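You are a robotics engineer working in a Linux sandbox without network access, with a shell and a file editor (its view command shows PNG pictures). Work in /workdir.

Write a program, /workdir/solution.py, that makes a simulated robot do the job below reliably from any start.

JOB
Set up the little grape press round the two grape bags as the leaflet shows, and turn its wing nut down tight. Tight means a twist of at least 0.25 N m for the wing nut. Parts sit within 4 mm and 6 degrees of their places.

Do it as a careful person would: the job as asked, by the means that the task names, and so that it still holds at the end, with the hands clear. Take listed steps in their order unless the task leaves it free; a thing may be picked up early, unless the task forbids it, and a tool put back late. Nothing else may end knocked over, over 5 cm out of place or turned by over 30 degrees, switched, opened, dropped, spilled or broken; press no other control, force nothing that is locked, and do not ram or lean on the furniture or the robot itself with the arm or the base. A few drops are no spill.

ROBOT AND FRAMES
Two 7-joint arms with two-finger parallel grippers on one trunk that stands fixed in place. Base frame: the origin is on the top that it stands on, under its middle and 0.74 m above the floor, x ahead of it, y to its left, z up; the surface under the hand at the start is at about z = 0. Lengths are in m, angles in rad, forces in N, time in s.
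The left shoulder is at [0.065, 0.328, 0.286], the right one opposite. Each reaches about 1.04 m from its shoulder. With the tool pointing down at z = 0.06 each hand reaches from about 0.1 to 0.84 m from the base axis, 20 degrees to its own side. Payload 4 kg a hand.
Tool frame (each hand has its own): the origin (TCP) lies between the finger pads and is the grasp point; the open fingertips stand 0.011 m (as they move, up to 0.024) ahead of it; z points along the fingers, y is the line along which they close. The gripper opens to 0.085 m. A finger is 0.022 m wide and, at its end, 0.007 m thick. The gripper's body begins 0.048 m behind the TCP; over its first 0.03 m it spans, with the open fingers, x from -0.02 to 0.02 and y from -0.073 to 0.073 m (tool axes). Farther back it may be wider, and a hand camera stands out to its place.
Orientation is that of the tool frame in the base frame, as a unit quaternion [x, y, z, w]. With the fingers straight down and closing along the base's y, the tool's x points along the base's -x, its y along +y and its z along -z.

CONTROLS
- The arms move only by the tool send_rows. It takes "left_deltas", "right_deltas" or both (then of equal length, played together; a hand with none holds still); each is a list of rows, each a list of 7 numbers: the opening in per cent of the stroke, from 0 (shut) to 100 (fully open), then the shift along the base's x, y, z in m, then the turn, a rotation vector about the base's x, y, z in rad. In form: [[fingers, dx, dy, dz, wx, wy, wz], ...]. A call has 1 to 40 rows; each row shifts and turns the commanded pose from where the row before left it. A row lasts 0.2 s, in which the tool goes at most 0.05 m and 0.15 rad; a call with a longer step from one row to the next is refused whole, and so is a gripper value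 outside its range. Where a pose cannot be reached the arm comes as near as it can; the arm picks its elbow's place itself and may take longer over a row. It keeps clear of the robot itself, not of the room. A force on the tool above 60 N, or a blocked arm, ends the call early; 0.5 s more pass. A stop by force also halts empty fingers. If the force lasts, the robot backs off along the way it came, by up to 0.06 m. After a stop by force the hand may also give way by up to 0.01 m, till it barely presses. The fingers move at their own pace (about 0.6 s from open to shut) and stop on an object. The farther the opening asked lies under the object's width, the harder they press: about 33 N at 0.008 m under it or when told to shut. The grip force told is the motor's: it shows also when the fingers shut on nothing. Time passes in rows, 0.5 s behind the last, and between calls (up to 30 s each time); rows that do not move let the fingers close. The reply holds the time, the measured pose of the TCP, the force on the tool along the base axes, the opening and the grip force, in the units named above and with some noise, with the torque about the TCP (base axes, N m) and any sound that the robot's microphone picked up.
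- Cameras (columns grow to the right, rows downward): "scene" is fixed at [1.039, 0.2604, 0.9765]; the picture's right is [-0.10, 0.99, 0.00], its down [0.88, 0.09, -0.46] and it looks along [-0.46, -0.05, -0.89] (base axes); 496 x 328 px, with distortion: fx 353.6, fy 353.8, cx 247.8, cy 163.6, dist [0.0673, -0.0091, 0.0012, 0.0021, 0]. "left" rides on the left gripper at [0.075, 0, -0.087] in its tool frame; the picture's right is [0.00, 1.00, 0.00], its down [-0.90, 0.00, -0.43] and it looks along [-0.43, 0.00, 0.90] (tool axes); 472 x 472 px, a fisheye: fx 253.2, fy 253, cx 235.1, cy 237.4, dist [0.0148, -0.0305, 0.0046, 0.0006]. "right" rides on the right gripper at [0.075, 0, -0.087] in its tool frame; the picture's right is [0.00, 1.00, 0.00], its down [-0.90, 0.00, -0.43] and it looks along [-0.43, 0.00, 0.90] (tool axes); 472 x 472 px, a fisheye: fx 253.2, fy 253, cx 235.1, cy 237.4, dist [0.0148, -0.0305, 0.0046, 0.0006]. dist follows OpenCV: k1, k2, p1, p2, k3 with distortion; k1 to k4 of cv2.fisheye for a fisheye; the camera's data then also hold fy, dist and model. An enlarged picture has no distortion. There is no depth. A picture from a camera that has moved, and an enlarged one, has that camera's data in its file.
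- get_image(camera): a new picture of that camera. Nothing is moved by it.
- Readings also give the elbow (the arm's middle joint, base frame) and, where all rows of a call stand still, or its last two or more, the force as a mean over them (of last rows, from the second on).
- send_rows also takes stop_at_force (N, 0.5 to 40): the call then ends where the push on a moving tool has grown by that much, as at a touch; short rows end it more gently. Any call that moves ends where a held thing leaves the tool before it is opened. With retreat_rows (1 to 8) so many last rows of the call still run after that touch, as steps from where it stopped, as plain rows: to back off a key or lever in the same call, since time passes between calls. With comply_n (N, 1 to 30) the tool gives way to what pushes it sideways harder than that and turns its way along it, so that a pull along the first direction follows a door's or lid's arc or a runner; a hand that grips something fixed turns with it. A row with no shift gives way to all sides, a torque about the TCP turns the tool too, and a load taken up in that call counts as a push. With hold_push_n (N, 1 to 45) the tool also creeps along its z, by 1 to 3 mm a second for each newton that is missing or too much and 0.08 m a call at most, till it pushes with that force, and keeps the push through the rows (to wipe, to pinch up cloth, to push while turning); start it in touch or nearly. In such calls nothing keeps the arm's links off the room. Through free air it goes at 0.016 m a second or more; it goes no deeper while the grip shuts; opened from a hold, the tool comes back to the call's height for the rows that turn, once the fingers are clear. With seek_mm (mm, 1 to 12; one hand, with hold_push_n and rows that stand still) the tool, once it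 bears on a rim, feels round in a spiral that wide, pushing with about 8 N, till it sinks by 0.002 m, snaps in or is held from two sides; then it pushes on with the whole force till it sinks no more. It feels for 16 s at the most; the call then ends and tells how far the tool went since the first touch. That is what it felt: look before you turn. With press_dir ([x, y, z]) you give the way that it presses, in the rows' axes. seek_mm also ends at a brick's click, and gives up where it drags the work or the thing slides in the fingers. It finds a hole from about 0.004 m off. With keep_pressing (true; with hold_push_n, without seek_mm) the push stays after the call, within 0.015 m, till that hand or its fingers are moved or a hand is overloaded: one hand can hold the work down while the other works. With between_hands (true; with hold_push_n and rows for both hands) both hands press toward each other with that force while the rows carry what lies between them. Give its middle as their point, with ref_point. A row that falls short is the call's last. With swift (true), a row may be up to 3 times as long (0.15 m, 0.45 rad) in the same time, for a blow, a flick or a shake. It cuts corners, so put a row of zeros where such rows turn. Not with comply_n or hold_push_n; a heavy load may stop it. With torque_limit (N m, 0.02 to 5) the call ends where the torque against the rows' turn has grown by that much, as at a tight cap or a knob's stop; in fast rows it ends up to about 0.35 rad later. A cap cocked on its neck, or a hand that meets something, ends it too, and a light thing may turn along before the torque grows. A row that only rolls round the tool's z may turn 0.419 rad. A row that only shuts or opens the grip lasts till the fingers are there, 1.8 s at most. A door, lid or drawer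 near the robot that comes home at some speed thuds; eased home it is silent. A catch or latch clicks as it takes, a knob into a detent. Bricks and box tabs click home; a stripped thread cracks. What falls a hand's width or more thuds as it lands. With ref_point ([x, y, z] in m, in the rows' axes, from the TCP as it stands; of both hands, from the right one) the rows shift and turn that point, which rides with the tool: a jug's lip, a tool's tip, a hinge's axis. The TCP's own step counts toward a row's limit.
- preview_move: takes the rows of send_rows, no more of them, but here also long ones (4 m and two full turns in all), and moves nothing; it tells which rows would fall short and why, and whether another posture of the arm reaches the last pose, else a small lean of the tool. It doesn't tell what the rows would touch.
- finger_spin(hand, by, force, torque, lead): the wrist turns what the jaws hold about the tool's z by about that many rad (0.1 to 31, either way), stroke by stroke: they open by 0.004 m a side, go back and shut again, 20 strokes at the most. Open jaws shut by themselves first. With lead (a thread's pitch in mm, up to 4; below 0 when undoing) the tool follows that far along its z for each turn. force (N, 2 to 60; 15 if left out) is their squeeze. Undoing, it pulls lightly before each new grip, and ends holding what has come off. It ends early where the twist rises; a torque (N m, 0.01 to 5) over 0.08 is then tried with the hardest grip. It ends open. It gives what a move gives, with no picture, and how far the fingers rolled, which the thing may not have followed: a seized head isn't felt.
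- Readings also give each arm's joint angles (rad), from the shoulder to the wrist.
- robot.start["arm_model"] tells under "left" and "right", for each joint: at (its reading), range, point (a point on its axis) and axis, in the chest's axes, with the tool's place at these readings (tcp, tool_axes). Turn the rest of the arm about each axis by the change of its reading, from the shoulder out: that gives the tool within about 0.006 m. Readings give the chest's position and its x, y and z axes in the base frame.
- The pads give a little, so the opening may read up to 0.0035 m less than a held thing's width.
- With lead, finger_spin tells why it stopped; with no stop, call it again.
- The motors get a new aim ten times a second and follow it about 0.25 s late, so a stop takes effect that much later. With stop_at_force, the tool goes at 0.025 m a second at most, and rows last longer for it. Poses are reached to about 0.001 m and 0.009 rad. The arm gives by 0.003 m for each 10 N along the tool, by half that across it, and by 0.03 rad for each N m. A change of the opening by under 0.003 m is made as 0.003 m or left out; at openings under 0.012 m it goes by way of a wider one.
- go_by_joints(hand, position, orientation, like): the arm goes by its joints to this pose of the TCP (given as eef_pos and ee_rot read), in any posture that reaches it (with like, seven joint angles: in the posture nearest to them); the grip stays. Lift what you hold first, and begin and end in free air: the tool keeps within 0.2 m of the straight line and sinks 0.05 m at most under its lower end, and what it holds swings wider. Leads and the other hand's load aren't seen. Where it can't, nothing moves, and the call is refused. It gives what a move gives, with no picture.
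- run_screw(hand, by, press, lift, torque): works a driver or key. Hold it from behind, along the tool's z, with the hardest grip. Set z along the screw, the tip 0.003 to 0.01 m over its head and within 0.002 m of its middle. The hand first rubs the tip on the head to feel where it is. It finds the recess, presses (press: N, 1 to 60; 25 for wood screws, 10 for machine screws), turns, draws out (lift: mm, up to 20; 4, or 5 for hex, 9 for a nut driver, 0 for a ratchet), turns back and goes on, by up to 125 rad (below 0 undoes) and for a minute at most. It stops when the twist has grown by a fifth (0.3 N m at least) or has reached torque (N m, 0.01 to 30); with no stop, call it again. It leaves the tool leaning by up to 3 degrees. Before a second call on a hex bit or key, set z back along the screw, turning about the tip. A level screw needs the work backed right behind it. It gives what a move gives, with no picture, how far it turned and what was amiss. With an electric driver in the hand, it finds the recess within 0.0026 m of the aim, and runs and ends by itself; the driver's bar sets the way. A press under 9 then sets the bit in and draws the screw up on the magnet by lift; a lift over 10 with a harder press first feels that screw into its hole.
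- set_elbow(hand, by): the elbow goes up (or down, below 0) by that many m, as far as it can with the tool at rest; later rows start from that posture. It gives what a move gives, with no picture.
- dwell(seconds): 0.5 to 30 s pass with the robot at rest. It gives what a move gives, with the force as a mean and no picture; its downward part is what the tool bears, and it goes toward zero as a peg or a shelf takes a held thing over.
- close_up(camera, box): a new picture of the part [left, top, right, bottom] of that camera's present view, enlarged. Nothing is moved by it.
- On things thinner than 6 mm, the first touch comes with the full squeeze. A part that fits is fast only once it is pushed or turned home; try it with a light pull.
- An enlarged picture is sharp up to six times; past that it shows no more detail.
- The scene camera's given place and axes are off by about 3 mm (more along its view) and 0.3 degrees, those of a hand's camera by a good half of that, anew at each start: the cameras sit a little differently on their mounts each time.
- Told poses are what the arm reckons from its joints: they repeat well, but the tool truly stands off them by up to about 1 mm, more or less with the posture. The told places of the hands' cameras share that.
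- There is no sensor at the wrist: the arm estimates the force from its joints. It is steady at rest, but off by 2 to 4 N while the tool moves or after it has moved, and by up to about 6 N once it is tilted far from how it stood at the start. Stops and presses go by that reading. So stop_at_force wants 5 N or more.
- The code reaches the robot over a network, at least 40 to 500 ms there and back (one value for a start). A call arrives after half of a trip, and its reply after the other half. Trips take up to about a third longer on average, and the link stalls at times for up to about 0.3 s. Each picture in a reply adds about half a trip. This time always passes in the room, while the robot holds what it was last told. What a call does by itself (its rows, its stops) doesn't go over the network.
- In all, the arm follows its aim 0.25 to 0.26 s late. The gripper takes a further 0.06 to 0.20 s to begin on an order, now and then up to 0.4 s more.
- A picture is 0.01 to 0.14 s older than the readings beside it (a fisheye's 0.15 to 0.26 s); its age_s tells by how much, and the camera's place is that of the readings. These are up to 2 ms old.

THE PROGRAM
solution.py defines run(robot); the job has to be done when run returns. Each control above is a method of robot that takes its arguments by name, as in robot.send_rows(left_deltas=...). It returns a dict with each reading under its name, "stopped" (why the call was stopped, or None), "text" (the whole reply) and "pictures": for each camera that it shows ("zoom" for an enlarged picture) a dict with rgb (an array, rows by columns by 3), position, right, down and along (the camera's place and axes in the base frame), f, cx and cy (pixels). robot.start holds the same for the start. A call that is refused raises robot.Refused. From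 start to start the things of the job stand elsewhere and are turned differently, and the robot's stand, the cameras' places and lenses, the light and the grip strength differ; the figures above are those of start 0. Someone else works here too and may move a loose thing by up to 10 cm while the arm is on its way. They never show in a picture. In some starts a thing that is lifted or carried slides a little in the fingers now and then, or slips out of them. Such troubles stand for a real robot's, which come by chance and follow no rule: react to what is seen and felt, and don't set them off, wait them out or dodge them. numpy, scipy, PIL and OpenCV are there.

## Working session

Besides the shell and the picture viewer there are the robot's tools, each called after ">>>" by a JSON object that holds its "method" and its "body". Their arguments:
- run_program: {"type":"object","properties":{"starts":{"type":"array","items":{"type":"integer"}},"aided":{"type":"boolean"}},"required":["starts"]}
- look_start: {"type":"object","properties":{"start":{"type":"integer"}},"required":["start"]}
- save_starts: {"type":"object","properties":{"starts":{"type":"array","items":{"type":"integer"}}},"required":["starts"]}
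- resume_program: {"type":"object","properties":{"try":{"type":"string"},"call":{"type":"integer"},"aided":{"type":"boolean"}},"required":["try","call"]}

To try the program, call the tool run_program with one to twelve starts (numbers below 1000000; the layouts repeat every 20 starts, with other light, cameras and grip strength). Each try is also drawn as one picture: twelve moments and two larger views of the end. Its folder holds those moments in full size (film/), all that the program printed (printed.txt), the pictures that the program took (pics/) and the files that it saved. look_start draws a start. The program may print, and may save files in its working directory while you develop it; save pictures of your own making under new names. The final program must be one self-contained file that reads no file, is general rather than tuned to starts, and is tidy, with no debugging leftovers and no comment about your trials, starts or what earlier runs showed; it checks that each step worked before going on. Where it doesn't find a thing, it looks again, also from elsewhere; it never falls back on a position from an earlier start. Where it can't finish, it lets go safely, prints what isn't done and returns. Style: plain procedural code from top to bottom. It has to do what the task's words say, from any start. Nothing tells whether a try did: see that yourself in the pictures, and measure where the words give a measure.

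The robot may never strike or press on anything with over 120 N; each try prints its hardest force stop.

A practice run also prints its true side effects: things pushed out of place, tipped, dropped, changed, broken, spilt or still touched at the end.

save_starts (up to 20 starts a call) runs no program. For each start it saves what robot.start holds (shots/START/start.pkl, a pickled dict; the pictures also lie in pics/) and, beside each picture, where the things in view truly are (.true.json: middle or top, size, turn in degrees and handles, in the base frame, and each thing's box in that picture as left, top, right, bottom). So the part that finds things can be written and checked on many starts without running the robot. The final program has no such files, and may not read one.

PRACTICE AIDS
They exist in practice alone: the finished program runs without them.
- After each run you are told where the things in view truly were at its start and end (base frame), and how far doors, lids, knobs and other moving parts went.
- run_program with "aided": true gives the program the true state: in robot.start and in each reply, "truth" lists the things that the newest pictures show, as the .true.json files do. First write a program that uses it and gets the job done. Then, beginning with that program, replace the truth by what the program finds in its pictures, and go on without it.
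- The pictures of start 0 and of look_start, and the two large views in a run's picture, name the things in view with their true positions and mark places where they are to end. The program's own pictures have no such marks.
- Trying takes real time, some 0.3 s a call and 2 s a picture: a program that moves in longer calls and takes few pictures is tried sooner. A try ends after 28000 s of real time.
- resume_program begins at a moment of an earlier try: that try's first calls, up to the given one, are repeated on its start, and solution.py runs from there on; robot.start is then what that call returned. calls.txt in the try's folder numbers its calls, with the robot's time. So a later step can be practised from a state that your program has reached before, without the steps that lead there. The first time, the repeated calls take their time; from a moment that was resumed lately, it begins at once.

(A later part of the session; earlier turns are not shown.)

>>> {"method": "run_program", "body": {"starts": [160,161,162,163,164,165,166,167,168,169]}}

```text
start 160: the program ran to its end; ended at 314 s after 131 calls; force stops 0; side effects: none; picture: runs/036_start160/film.png
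truly, at the start (base frame, m): press pan middle [0.424, 0.157, 0.105], turned 49.0 degrees; basket half middle [0.154, -0.015, 0.05], turned -134.0 degrees; staple middle [0.522, -0.016, 0.033], turned 135.0 degrees; grape bag middle [0.287, -0.071, 0.025], turned 128.0 degrees; press board middle [0.186, -0.253, 0.015], turned -156.0 degrees; press block middle [0.369, -0.146, 0.011], turned 81.0 degrees; press block middle [0.353, -0.002, 0.011], turned 156.0 degrees; basket half middle [0.548, 0.444, 0.05], turned -127.0 degrees; staple middle [0.581, 0.044, 0.033], turned 135.0 degrees; grape bag middle [0.648, 0.178, 0.025], turned 141.0 degrees; press board middle [0.706, 0.285, 0.015], turned -54.0 degrees; press block middle [0.861, 0.313, 0.011], turned -11.0 degrees; press block middle [0.729, 0.435, 0.011], turned -175.0 degrees; thrust plate middle [0.138, 0.166, 0.013], turned 132.0 degrees; wing nut middle [0.58, 0.306, 0.017], turned -44.0 degrees; leaflet middle [0.344, 0.551, 0.133], turned 49.0 degrees
truly, at the end (base frame, m): press pan middle [0.424, 0.157, 0.105], turned 49.0 degrees; basket half middle [0.154, -0.015, 0.05], turned -134.0 degrees; staple middle [0.522, -0.016, 0.033], turned 135.0 degrees; grape bag middle [0.494, 0.486, 0.025], turned -59.0 degrees; press board middle [0.186, -0.253, 0.015], turned -156.0 degrees; press block middle [0.369, -0.146, 0.011], turned 81.0 degrees; press block middle [0.353, -0.002, 0.011], turned 156.0 degrees; basket half middle [0.551, 0.444, 0.05], turned -126.0 degrees; staple middle [0.581, 0.044, 0.033], turned 135.0 degrees; grape bag middle [0.438, 0.146, 0.065], turned -131.0 degrees; press board middle [0.706, 0.285, 0.015], turned -54.0 degrees; press block middle [0.861, 0.313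, 0.011], turned -11.0 degrees; press block middle [0.729, 0.436, 0.011], turned -175.0 degrees; thrust plate middle [0.138, 0.166, 0.013], turned 132.0 degrees; wing nut middle [0.58, 0.306, 0.017], turned -44.0 degrees; leaflet middle [0.344, 0.551, 0.133], turned 49.0 degrees
Trouble: the pan does not take the bag, and is looked over
Trouble: the bag cannot be set down there
Trouble: the bag cannot be set down there
Trouble: the bag cannot be set down there
Trouble: the bag cannot be set down there
Trouble: the bag cannot be set down there
Trouble: the left hand fell short of its goal
Not done: bag (1), half (2), staple (2), board (2), block (2), block (2), plate (1), nut (1).

start 161: the program ran to its end; ended at 1141 s after 534 calls; force stops 0; side effects: none; picture: runs/036_start161/film.png
truly, at the start (base frame, m): press pan middle [0.423, 0.113, 0.105], turned 57.0 degrees; basket half middle [0.203, 0.019, 0.05], turned 135.0 degrees; staple middle [0.522, -0.086, 0.033], turned 135.0 degrees; grape bag middle [0.285, -0.16, 0.025], turned -20.0 degrees; press board middle [0.19, -0.254, 0.015], turned -3.0 degrees; press block middle [0.363, -0.208, 0.011], turned 30.0 degrees; press block middle [0.298, -0.319, 0.011], turned 11.0 degrees; basket half middle [0.633, 0.495, 0.05], turned -127.0 degrees; staple middle [0.581, -0.027, 0.033], turned 135.0 degrees; grape bag middle [0.536, 0.329, 0.025], turned 130.0 degrees; press board middle [0.716, 0.223, 0.015], turned 36.0 degrees; press block middle [0.63, 0.162, 0.011], turned 120.0 degrees; press block middle [0.774, 0.174, 0.011], turned 41.0 degrees; thrust plate middle [0.097, -0.115, 0.013], turned -155.0 degrees; wing nut middle [0.654, 0.35, 0.017], turned -92.0 degrees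; leaflet middle [0.373, 0.495, 0.133], turned 43.0 degrees
truly, at the end (base frame, m): press pan middle [0.423, 0.113, 0.105], turned 57.0 degrees; basket half middle [0.381, 0.141, 0.09], turned 57.0 degrees; staple middle [0.368, 0.048, 0.128], turned 57.0 degrees; press board middle [0.439, 0.102, 0.105], turned -123.0 degrees; press block middle [0.396, 0.094, 0.131], turned 149.0 degrees; press block middle [0.386, 0.134, 0.152], turned 59.0 degrees; basket half middle [0.446, 0.099, 0.09], turned -122.0 degrees; staple middle [0.459, 0.191, 0.128], turned 57.0 degrees; press board middle [0.386, 0.137, 0.105], turned 57.0 degrees; press block middle [0.427, 0.144, 0.131], turned 149.0 degrees; press block middle [0.437, 0.104, 0.153], turned 59.0 degrees; thrust plate middle [0.412, 0.119, 0.177], turned -95.0 degrees; wing nut middle [0.413, 0.12, 0.207], turned 174.0 degrees; leaflet middle [0.373, 0.495, 0.133], turned 43.0 degrees
The press is set up and its wing nut is tight.

start 162: the program ran to its end; ended at 1007 s after 434 calls; force stops 0; side effects: none; picture: runs/036_start162/film.png
truly, at the start (base frame, m): press pan middle [0.305, 0.293, 0.105], turned 97.0 degrees; basket half middle [0.105, 0.074, 0.05], turned -89.0 degrees; staple middle [0.48, 0.258, 0.033], turned 180.0 degrees; grape bag middle [0.267, 0.095, 0.025], turned 75.0 degrees; press board middle [0.292, -0.074, 0.015], turned -99.0 degrees; press block middle [0.426, 0.085, 0.011], turned -107.0 degrees; press block middle [0.403, -0.065, 0.011], turned 36.0 degrees; basket half middle [0.155, 0.527, 0.05], turned 86.0 degrees; staple middle [0.48, 0.342, 0.033], turned 180.0 degrees; grape bag middle [0.379, 0.534, 0.025], turned 14.0 degrees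; press board middle [0.388, 0.675, 0.015], turned 64.0 degrees; press block middle [0.505, 0.442, 0.011], turned -110.0 degrees; press block middle [0.503, 0.678, 0.011], turned -36.0 degrees; thrust plate middle [0.141, -0.132, 0.013], turned -26.0 degrees; wing nut middle [0.211, 0.739, 0.017], turned -29.0 degrees
truly, at the end (base frame, m): press pan middle [0.305, 0.293, 0.105], turned 97.0 degrees; basket half middle [0.332, 0.296, 0.09], turned -84.0 degrees; staple middle [0.285, 0.376, 0.128], turned -85.0 degrees; press board middle [0.261, 0.29, 0.105], turned 94.0 degrees; press block middle [0.289, 0.321, 0.131], turned 5.0 degrees; press block middle [0.295, 0.263, 0.131], turned -174.0 degrees; basket half middle [0.254, 0.288, 0.09], turned 96.0 degrees; staple middle [0.302, 0.207, 0.128], turned -85.0 degrees; press board middle [0.325, 0.294, 0.105], turned -85.0 degrees; press block middle [0.321, 0.296, 0.153], turned 95.0 degrees; press block middle [0.264, 0.29, 0.153], turned -85.0 degrees; thrust plate middle [0.293, 0.292, 0.177], turned 69.0 degrees; wing nut middle [0.293, 0.292, 0.207], turned -124.0 degrees; leaflet middle [0.001, 0.654, 0.133], turned 90.0 degrees; back board middle [0.2, -0.895, 0.07], turned 90.0 degrees; side board middle [0.25, -0.895, 0.053], turned 90.0 degrees
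The press is set up and its wing nut is tight.

start 163: the program ran to its end; ended at 1323 s after 352 calls; force stops 0; side effects: none; picture: runs/036_start163/film.png
truly, at the start (base frame, m): press pan middle [0.377, 0.201, 0.105], turned -134.0 degrees; basket half middle [0.134, 0.116, 0.05], turned -128.0 degrees; staple middle [0.522, -0.016, 0.033], turned 135.0 degrees; grape bag middle [0.27, 0.045, 0.025], turned -85.0 degrees; press board middle [0.312, -0.145, 0.015], turned 128.0 degrees; press block middle [0.358, -0.048, 0.011], turned 165.0 degrees; press block middle [0.219, -0.3, 0.011], turned -103.0 degrees; basket half middle [0.49, 0.38, 0.05], turned 138.0 degrees; staple middle [0.581, 0.044, 0.033], turned 135.0 degrees; grape bag middle [0.614, 0.247, 0.025], turned -154.0 degrees; press board middle [0.7, 0.349, 0.015], turned 116.0 degrees; press block middle [0.622, 0.466, 0.011], turned -129.0 degrees; press block middle [0.83, 0.415, 0.011], turned -38.0 degrees; thrust plate middle [0.142, -0.206, 0.013], turned 1.0 degrees; wing nut middle [0.689, 0.595, 0.017], turned -58.0 degrees; leaflet middle [0.353, 0.575, 0.133], turned 48.0 degrees
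truly, at the end (base frame, m): press pan middle [0.377, 0.201, 0.105], turned -134.0 degrees; basket half middle [-0.06, 0.18, 0.05], turned -150.0 degrees; staple middle [0.522, -0.016, 0.033], turned 135.0 degrees; grape bag middle [0.277, 0.094, 0.02], turned -71.0 degrees; press board middle [0.312, -0.145, 0.015], turned 128.0 degrees; press block middle [0.358, -0.048, 0.011], turned 165.0 degrees; press block middle [0.219, -0.3, 0.011], turned -103.0 degrees; basket half middle [0.49, 0.38, 0.05], turned 138.0 degrees; staple middle [0.581, 0.044, 0.033], turned 135.0 degrees; grape bag middle [0.364, 0.214, 0.065], turned -134.0 degrees; press board middle [0.7, 0.349, 0.015], turned 116.0 degrees; press block middle [0.622, 0.466, 0.011], turned -129.0 degrees; press block middle [0.83, 0.415, 0.011], turned -38.0 degrees; thrust plate middle [0.142, -0.206, 0.013], turned 1.0 degrees; wing nut middle [0.689, 0.595, 0.017], turned -58.0 degrees; leaflet middle [0.353, 0.575, 0.133], turned 48.0 degrees
Trouble: stopped in row 8 (right hand): the held thing left the tool; the commanded pose is now the measured one
Trouble: stopped in row 9 (right hand): the held thing left the tool; the commanded pose is now the measured one
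Trouble: the bag cannot be gripped where it lies
Trouble: the bag cannot be gripped where it lies
Trouble: the bag cannot be gripped where it lies
Trouble: the bag cannot be gripped where it lies
Trouble: the bag cannot be gripped where it lies
Trouble: the bag cannot be gripped where it lies
Trouble: the bag cannot be gripped where it lies
Trouble: the bag cannot be gripped where it lies
Trouble: the bag cannot be gripped where it lies
Not done: bag (1), half (2), staple (2), board (2), block (2), block (2), plate (1), nut (1).

start 164: the program ran to its end; ended at 1289 s after 523 calls; force stops 0; side effects: none; picture: runs/036_start164/film.png
truly, at the start (base frame, m): press pan middle [0.474, 0.111, 0.105], turned 39.0 degrees; basket half middle [0.165, 0.058, 0.05], turned -162.0 degrees; staple middle [0.557, -0.051, 0.033], turned 135.0 degrees; grape bag middle [0.329, -0.093, 0.025], turned -85.0 degrees; press board middle [0.208, -0.148, 0.015], turned 46.0 degrees; press block middle [0.515, -0.126, 0.011], turned -83.0 degrees; press block middle [0.427, -0.183, 0.011], turned 108.0 degrees; basket half middle [0.568, 0.393, 0.05], turned 48.0 degrees; staple middle [0.617, 0.008, 0.033], turned 135.0 degrees; grape bag middle [0.681, 0.204, 0.025], turned 84.0 degrees; press board middle [0.678, 0.341, 0.015], turned 38.0 degrees; press block middle [0.712, 0.049, 0.011], turned 43.0 degrees; press block middle [0.795, 0.315, 0.011], turned 122.0 degrees; thrust plate middle [0.018, -0.149, 0.013], turned -87.0 degrees; wing nut middle [0.744, 0.521, 0.017], turned -58.0 degrees; leaflet middle [0.432, 0.505, 0.133], turned 45.0 degrees
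truly, at the end (base frame, m): press pan middle [0.474, 0.111, 0.105], turned 39.0 degrees; basket half middle [0.491, 0.09, 0.09], turned -141.0 degrees; staple middle [0.532, 0.175, 0.128], turned 40.0 degrees; press board middle [0.489, 0.096, 0.105], turned -140.0 degrees; press block middle [0.447, 0.141, 0.152], turned -140.0 degrees; press block middle [0.488, 0.138, 0.131], turned -49.0 degrees; basket half middle [0.442, 0.151, 0.09], turned 39.0 degrees; staple middle [0.4, 0.068, 0.128], turned 39.0 degrees; press board middle [0.446, 0.145, 0.105], turned 40.0 degrees; press block middle [0.444, 0.101, 0.131], turned -50.0 degrees; press block middle [0.485, 0.096, 0.153], turned 41.0 degrees; thrust plate middle [0.465, 0.119, 0.177], turned -7.0 degrees; wing nut middle [0.466, 0.12, 0.207], turned 151.0 degrees
The press is set up and its wing nut is tight.

start 165: the program ran to its end; ended at 985 s after 254 calls; force stops 0; side effects: none; picture: runs/036_start165/film.png
truly, at the start (base frame, m): press pan middle [0.399, 0.136, 0.105], turned -132.0 degrees; basket half middle [0.174, 0.033, 0.05], turned -153.0 degrees; staple middle [0.522, -0.086, 0.033], turned 135.0 degrees; grape bag middle [0.252, -0.075, 0.025], turned 34.0 degrees; press board middle [0.357, -0.192, 0.015], turned 133.0 degrees; press block middle [0.329, -0.005, 0.011], turned -45.0 degrees; press block middle [0.486, -0.021, 0.011], turned -122.0 degrees; basket half middle [0.538, 0.37, 0.05], turned 62.0 degrees; staple middle [0.581, -0.027, 0.033], turned 135.0 degrees; grape bag middle [0.716, 0.431, 0.025], turned -164.0 degrees; press board middle [0.76, 0.322, 0.015], turned -111.0 degrees; press block middle [0.662, 0.151, 0.011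], turned 152.0 degrees; press block middle [0.802, 0.198, 0.011], turned -105.0 degrees; thrust plate middle [-0.074, -0.181, 0.013], turned -159.0 degrees; wing nut middle [0.647, 0.541, 0.017], turned -89.0 degrees; leaflet middle [0.375, 0.518, 0.133], turned 49.0 degrees
truly, at the end (base frame, m): press pan middle [0.399, 0.136, 0.105], turned -132.0 degrees; basket half middle [0.174, 0.033, 0.05], turned -153.0 degrees; staple middle [0.522, -0.086, 0.033], turned 135.0 degrees; grape bag middle [0.629, 0.324, 0.025], turned 60.0 degrees; press board middle [0.357, -0.192, 0.015], turned 133.0 degrees; press block middle [0.329, -0.005, 0.011], turned -45.0 degrees; press block middle [0.486, -0.021, 0.011], turned -122.0 degrees; basket half middle [0.537, 0.367, 0.05], turned 56.0 degrees; staple middle [0.581, -0.027, 0.033], turned 135.0 degrees; grape bag middle [0.385, 0.174, 0.061], turned 47.0 degrees; press board middle [0.76, 0.322, 0.015], turned -111.0 degrees; press block middle [0.662, 0.151, 0.011], turned 152.0 degrees; press block middle [0.802, 0.198, 0.011], turned -105.0 degrees; thrust plate middle [-0.074, -0.181, 0.013], turned -159.0 degrees; wing nut middle [0.647, 0.541, 0.017], turned -89.0 degrees; leaflet middle [0.375, 0.518, 0.133], turned 49.0 degrees
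Trouble: stopped in row 39 (left hand): the held thing left the tool; the commanded pose is now the measured one
Trouble: the bag cannot be gripped where it lies
Trouble: the bag cannot be gripped where it lies
Trouble: the bag cannot be gripped where it lies
Trouble: the bag cannot be gripped where it lies
Trouble: the bag cannot be gripped where it lies
Trouble: the bag cannot be gripped where it lies
Trouble: the bag cannot be gripped where it lies
Trouble: the bag cannot be gripped where it lies
Trouble: the bag cannot be gripped where it lies
Not done: bag (2), half (2), staple (2), board (2), block (2), block (2), plate (1), nut (1).

start 166: the program ran to its end; ended at 1032 s after 447 calls; force stops 0; side effects: none; picture: runs/036_start166/film.png
truly, at the start (base frame, m): press pan middle [0.363, 0.289, 0.105], turned 178.0 degrees; basket half middle [0.266, 0.048, 0.05], turned -83.0 degrees; staple middle [0.58, 0.258, 0.033], turned 180.0 degrees; grape bag middle [0.419, 0.087, 0.025], turned -122.0 degrees; press board middle [0.461, -0.05, 0.015], turned 97.0 degrees; press block middle [0.533, 0.174, 0.011], turned -50.0 degrees; press block middle [0.574, -0.002, 0.011], turned -125.0 degrees; basket half middle [0.318, 0.658, 0.05], turned -90.0 degrees; staple middle [0.58, 0.342, 0.033], turned 180.0 degrees; grape bag middle [0.418, 0.519, 0.025], turned -123.0 degrees; press board middle [0.489, 0.655, 0.015], turned -91.0 degrees; press block middle [0.582, 0.481, 0.011], turned 52.0 degrees; press block middle [0.618, 0.633, 0.011], turned -96.0 degrees; thrust plate middle [0.198, -0.138, 0.013], turned -83.0 degrees; wing nut middle [0.393, 0.817, 0.017], turned 128.0 degrees
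truly, at the end (base frame, m): press pan middle [0.363, 0.289, 0.105], turned 178.0 degrees; basket half middle [0.365, 0.316, 0.09], turned -3.0 degrees; staple middle [0.278, 0.28, 0.128], turned 177.0 degrees; press board middle [0.362, 0.246, 0.105], turned 177.0 degrees; press block middle [0.366, 0.306, 0.153], turned -7.0 degrees; press block middle [0.334, 0.279, 0.131], turned -94.0 degrees; basket half middle [0.361, 0.238, 0.09], turned 177.0 degrees; staple middle [0.448, 0.273, 0.128], turned 177.0 degrees; press board middle [0.365, 0.31, 0.105], turned -4.0 degrees; press block middle [0.358, 0.248, 0.153], turned -6.0 degrees; press block middle [0.393, 0.274, 0.131], turned 87.0 degrees; thrust plate middle [0.362, 0.277, 0.177], turned 90.0 degrees; wing nut middle [0.363, 0.277, 0.207], turned 110.0 degrees; leaflet middle [0.073, 0.629, 0.133], turned 92.0 degrees; back board middle [0.3, -0.895, 0.07], turned 90.0 degrees
The press is set up and its wing nut is tight.

start 167: the program ran to its end; ended at 1145 s after 486 calls; force stops 0; side effects: none; picture: runs/036_start167/film.png
truly, at the start (base frame, m): press pan middle [0.258, 0.287, 0.105], turned 94.0 degrees; basket half middle [0.198, 0.045, 0.05], turned -107.0 degrees; staple middle [0.48, 0.258, 0.033], turned 180.0 degrees; grape bag middle [0.455, 0.084, 0.025], turned 26.0 degrees; press board middle [0.347, -0.079, 0.015], turned 142.0 degrees; press block middle [0.515, -0.069, 0.011], turned -94.0 degrees; press block middle [0.347, 0.066, 0.011], turned 90.0 degrees; basket half middle [0.169, 0.547, 0.05], turned 93.0 degrees; staple middle [0.48, 0.342, 0.033], turned 180.0 degrees; grape bag middle [0.358, 0.469, 0.025], turned 71.0 degrees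; press board middle [0.41, 0.644, 0.015], turned -105.0 degrees; press block middle [0.483, 0.491, 0.011], turned 72.0 degrees; press block middle [0.276, 0.538, 0.011], turned -70.0 degrees; thrust plate middle [0.075, -0.16, 0.013], turned 31.0 degrees; wing nut middle [0.189, 0.774, 0.017], turned 173.0 degrees
truly, at the end (base frame, m): press pan middle [0.258, 0.287, 0.105], turned 94.0 degrees; basket half middle [0.207, 0.283, 0.09], turned 93.0 degrees; staple middle [0.25, 0.2, 0.128], turned -87.0 degrees; press board middle [0.277, 0.287, 0.105], turned -86.0 degrees; press block middle [0.247, 0.257, 0.131], turned 3.0 degrees; press block middle [0.244, 0.314, 0.131], turned -177.0 degrees; basket half middle [0.285, 0.287, 0.09], turned -87.0 degrees; staple middle [0.242, 0.369, 0.128], turned -87.0 degrees; press board middle [0.214, 0.283, 0.105], turned 92.0 degrees; press block middle [0.216, 0.283, 0.152], turned -87.0 degrees; press block middle [0.274, 0.286, 0.153], turned 92.0 degrees; thrust plate middle [0.245, 0.285, 0.177], turned -38.0 degrees; wing nut middle [0.246, 0.286, 0.207], turned 46.0 degrees; leaflet middle [-0.026, 0.608, 0.133], turned 93.0 degrees; back board middle [0.2, -0.895, 0.07], turned 90.0 degrees; side board middle [0.25, -0.895, 0.053], turned 90.0 degrees
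The press is set up and its wing nut is tight.

start 168: the program ran to its end; ended at 1173 s after 428 calls; force stops 0; side effects: none; picture: runs/036_start168/film.png
truly, at the start (base frame, m): press pan middle [0.389, 0.177, 0.105], turned -47.0 degrees; basket half middle [0.156, 0.08, 0.05], turned -3.0 degrees; staple middle [0.522, -0.016, 0.033], turned 135.0 degrees; grape bag middle [0.43, -0.006, 0.025], turned -125.0 degrees; press board middle [0.195, -0.173, 0.015], turned -136.0 degrees; press block middle [0.301, -0.073, 0.011], turned -18.0 degrees; press block middle [0.316, -0.23, 0.011], turned 27.0 degrees; basket half middle [0.554, 0.406, 0.05], turned 41.0 degrees; staple middle [0.581, 0.044, 0.033], turned 135.0 degrees; grape bag middle [0.597, 0.26, 0.025], turned 153.0 degrees; press board middle [0.729, 0.334, 0.015], turned -92.0 degrees; press block middle [0.683, 0.191, 0.011], turned 60.0 degrees; press block middle [0.843, 0.433, 0.011], turned 101.0 degrees; thrust plate middle [-0.036, -0.137, 0.013], turned 33.0 degrees; wing nut middle [0.541, 0.537, 0.017], turned 40.0 degrees; leaflet middle [0.348, 0.598, 0.133], turned 43.0 degrees
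truly, at the end (base frame, m): press pan middle [0.389, 0.177, 0.105], turned -47.0 degrees; basket half middle [0.369, 0.159, 0.09], turned 133.0 degrees; staple middle [0.455, 0.124, 0.128], turned 131.0 degrees; press board middle [0.423, 0.208, 0.105], turned -47.0 degrees; press block middle [0.38, 0.207, 0.131], turned -138.0 degrees; press block middle [0.42, 0.207, 0.153], turned 133.0 degrees; basket half middle [0.427, 0.212, 0.09], turned -47.0 degrees; staple middle [0.341, 0.248, 0.128], turned -49.0 degrees; press board middle [0.375, 0.164, 0.105], turned 132.0 degrees; press block middle [0.418, 0.165, 0.131], turned -138.0 degrees; press block middle [0.376, 0.167, 0.153], turned -48.0 degrees; thrust plate middle [0.399, 0.186, 0.177], turned -36.0 degrees; wing nut middle [0.506, 0.371, 0.017], turned -89.0 degrees; leaflet middle [0.348, 0.598, 0.133], turned 43.0 degrees
Trouble: stopped in row 6 (right hand): the held thing left the tool; the commanded pose is now the measured one
Trouble: stopped in row 6 (left hand): the held thing left the tool; the commanded pose is now the measured one
Trouble: stopped in row 14 (left hand): the held thing left the tool; the commanded pose is now the measured one
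Trouble: the nut is not seen in the fingers
Trouble: the nut cannot be set down there
Trouble: the nut cannot be set down there
Trouble: the nut cannot be set down there
Trouble: the nut cannot be set down there
Trouble: the nut cannot be set down there
Trouble: the nut cannot be set down there
Not done: nut (1).

start 169: the program ran to its end; ended at 1407 s after 516 calls; force stops 0; side effects: none; picture: runs/036_start169/film.png
truly, at the start (base frame, m): press pan middle [0.426, 0.14, 0.105], turned 45.0 degrees; basket half middle [0.15, 0.076, 0.05], turned 101.0 degrees; staple middle [0.522, -0.016, 0.033], turned 135.0 degrees; grape bag middle [0.32, -0.021, 0.025], turned 169.0 degrees; press board middle [0.238, -0.161, 0.015], turned 36.0 degrees; press block middle [0.439, -0.089, 0.011], turned -46.0 degrees; press block middle [0.358, -0.166, 0.011], turned 52.0 degrees; basket half middle [0.514, 0.436, 0.05], turned -135.0 degrees; staple middle [0.581, 0.044, 0.033], turned 135.0 degrees; grape bag middle [0.585, 0.271, 0.025], turned -149.0 degrees; press board middle [0.783, 0.271, 0.015], turned 45.0 degrees; press block middle [0.468, 0.301, 0.011], turned -44.0 degrees; press block middle [0.698, 0.394, 0.011], turned -125.0 degrees; thrust plate middle [0.08, -0.111, 0.013], turned 106.0 degrees; wing nut middle [0.659, 0.569, 0.017], turned 151.0 degrees; leaflet middle [0.384, 0.588, 0.133], turned 52.0 degrees
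truly, at the end (base frame, m): press pan middle [0.426, 0.14, 0.105], turned 45.0 degrees; basket half middle [0.39, 0.176, 0.09], turned 45.0 degrees; staple middle [0.357, 0.089, 0.128], turned 45.0 degrees; press board middle [0.395, 0.172, 0.105], turned 44.0 degrees; press block middle [0.438, 0.127, 0.153], turned -136.0 degrees; press block middle [0.438, 0.169, 0.131], turned 134.0 degrees; basket half middle [0.445, 0.121, 0.09], turned -135.0 degrees; staple middle [0.477, 0.208, 0.128], turned -134.0 degrees; press board middle [0.441, 0.126, 0.105], turned -136.0 degrees; press block middle [0.399, 0.17, 0.153], turned -137.0 degrees; press block middle [0.397, 0.128, 0.131], turned 134.0 degrees; thrust plate middle [0.418, 0.149, 0.177], turned -8.0 degrees; wing nut middle [0.417, 0.149, 0.207], turned -21.0 degrees; leaflet middle [0.384, 0.588, 0.133], turned 52.0 degrees
Trouble: stopped in row 21 (left hand): the held thing left the tool; the commanded pose is now the measured one
Trouble: stopped in row 10 (left hand): the held thing left the tool; the commanded pose is now the measured one
The press is set up and its wing nut is tight.
```

```bash
cd /workdir
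cp -r src bak/src_l; ls runs/036_start160 runs/036_start160/pics | head -80; cat runs/036_start160/calls.txt | tail -75 | awk '{printf "%s %s %s | ", $1,$2,$4}'
```

```text
runs/036_start160:
calls.txt
film
film.png
pics
printed.txt
solution.py

runs/036_start160/pics:
000_left.json
000_left.png
000_right.json
000_right.png
000_scene.json
000_scene.png
008_left.json
008_left.png
010_left.json
010_left.png
013_left.json
013_left.png
015_left.json
015_left.png
018_left.json
018_left.png
024_right.json
024_right.png
026_right.json
026_right.png
029_right.json
029_right.png
032_zoom.json
032_zoom.png
034_zoom.json
034_zoom.png
038_zoom.json
038_zoom.png
045_zoom.json
045_zoom.png
047_zoom.json
047_zoom.png
050_zoom.json
050_zoom.png
053_left.json
053_left.png
055_left.json
055_left.png
058_left.json
058_left.png
060_left.json
060_left.png
066_zoom.json
066_zoom.png
069_left.json
069_left.png
070_zoom.json
070_zoom.png
078_left.json
078_left.png
081_left.json
081_left.png
083_left.json
083_left.png
089_zoom.json
089_zoom.png
094_left.json
094_left.png
095_zoom.json
095_zoom.png
101_left.json
101_left.png
102_zoom.json
102_zoom.png
107_left.json
107_left.png
108_zoom.json
108_zoom.png
117_zoom.json
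117_zoom.png
123_zoom.json
57 150.2 send_rows | 58 152.0 send_rows | 59 153.7 send_rows | 60 156.1 send_rows | 61 156.2 get_image | 62 163.2 send_rows | 63 163.3 get_image | 64 165.7 send_rows | 65 165.8 get_image | 66 167.1 send_rows | 67 169.2 send_rows | 68 170.6 send_rows | 69 172.8 send_rows | 70 172.9 close_up | 71 182.5 send_rows | 72 183.9 send_rows | 73 186.1 set_elbow | 74 186.2 get_image | 75 186.2 close_up | 76 188.0 send_rows | 77 188.9 send_rows | 78 190.2 send_rows | 79 192.4 send_rows | 80 192.5 get_image | 81 192.6 close_up | 82 194.2 send_rows | 83 195.2 send_rows | 84 196.6 send_rows | 85 198.8 send_rows | 86 198.9 get_image | 87 199.0 close_up | 88 200.7 send_rows | 89 201.6 send_rows | 90 203.1 send_rows | 91 205.3 send_rows | 92 206.6 dwell | 93 214.3 send_rows | 94 214.4 close_up | 95 216.9 send_rows | 96 218.3 send_rows | 97 219.7 dwell | 98 222.3 send_rows | 99 223.3 set_elbow | 100 223.4 close_up | 101 225.6 send_rows | 102 227.0 send_rows | 103 228.3 dwell | 104 234.6 send_rows | 105 234.7 close_up | 106 237.0 send_rows | 107 238.3 send_rows | 108 239.8 dwell | 109 249.4 send_rows | 110 253.2 send_rows | 111 256.2 set_elbow | 112 256.3 close_up | 113 259.1 send_rows | 114 260.5 send_rows | 115 261.9 dwell | 116 271.2 send_rows | 117 272.8 send_rows | 118 274.9 set_elbow | 119 275.0 close_up | 120 277.4 send_rows | 121 278.7 send_rows | 122 280.1 dwell | 123 288.8 send_rows | 124 296.4 send_rows | 125 299.2 set_elbow | 126 301.2 send_rows | 127 303.6 send_rows | 128 305.0 send_rows | 129 306.8 send_rows | 130 309.1 send_rows | 131 314.4 send_rows | 
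```

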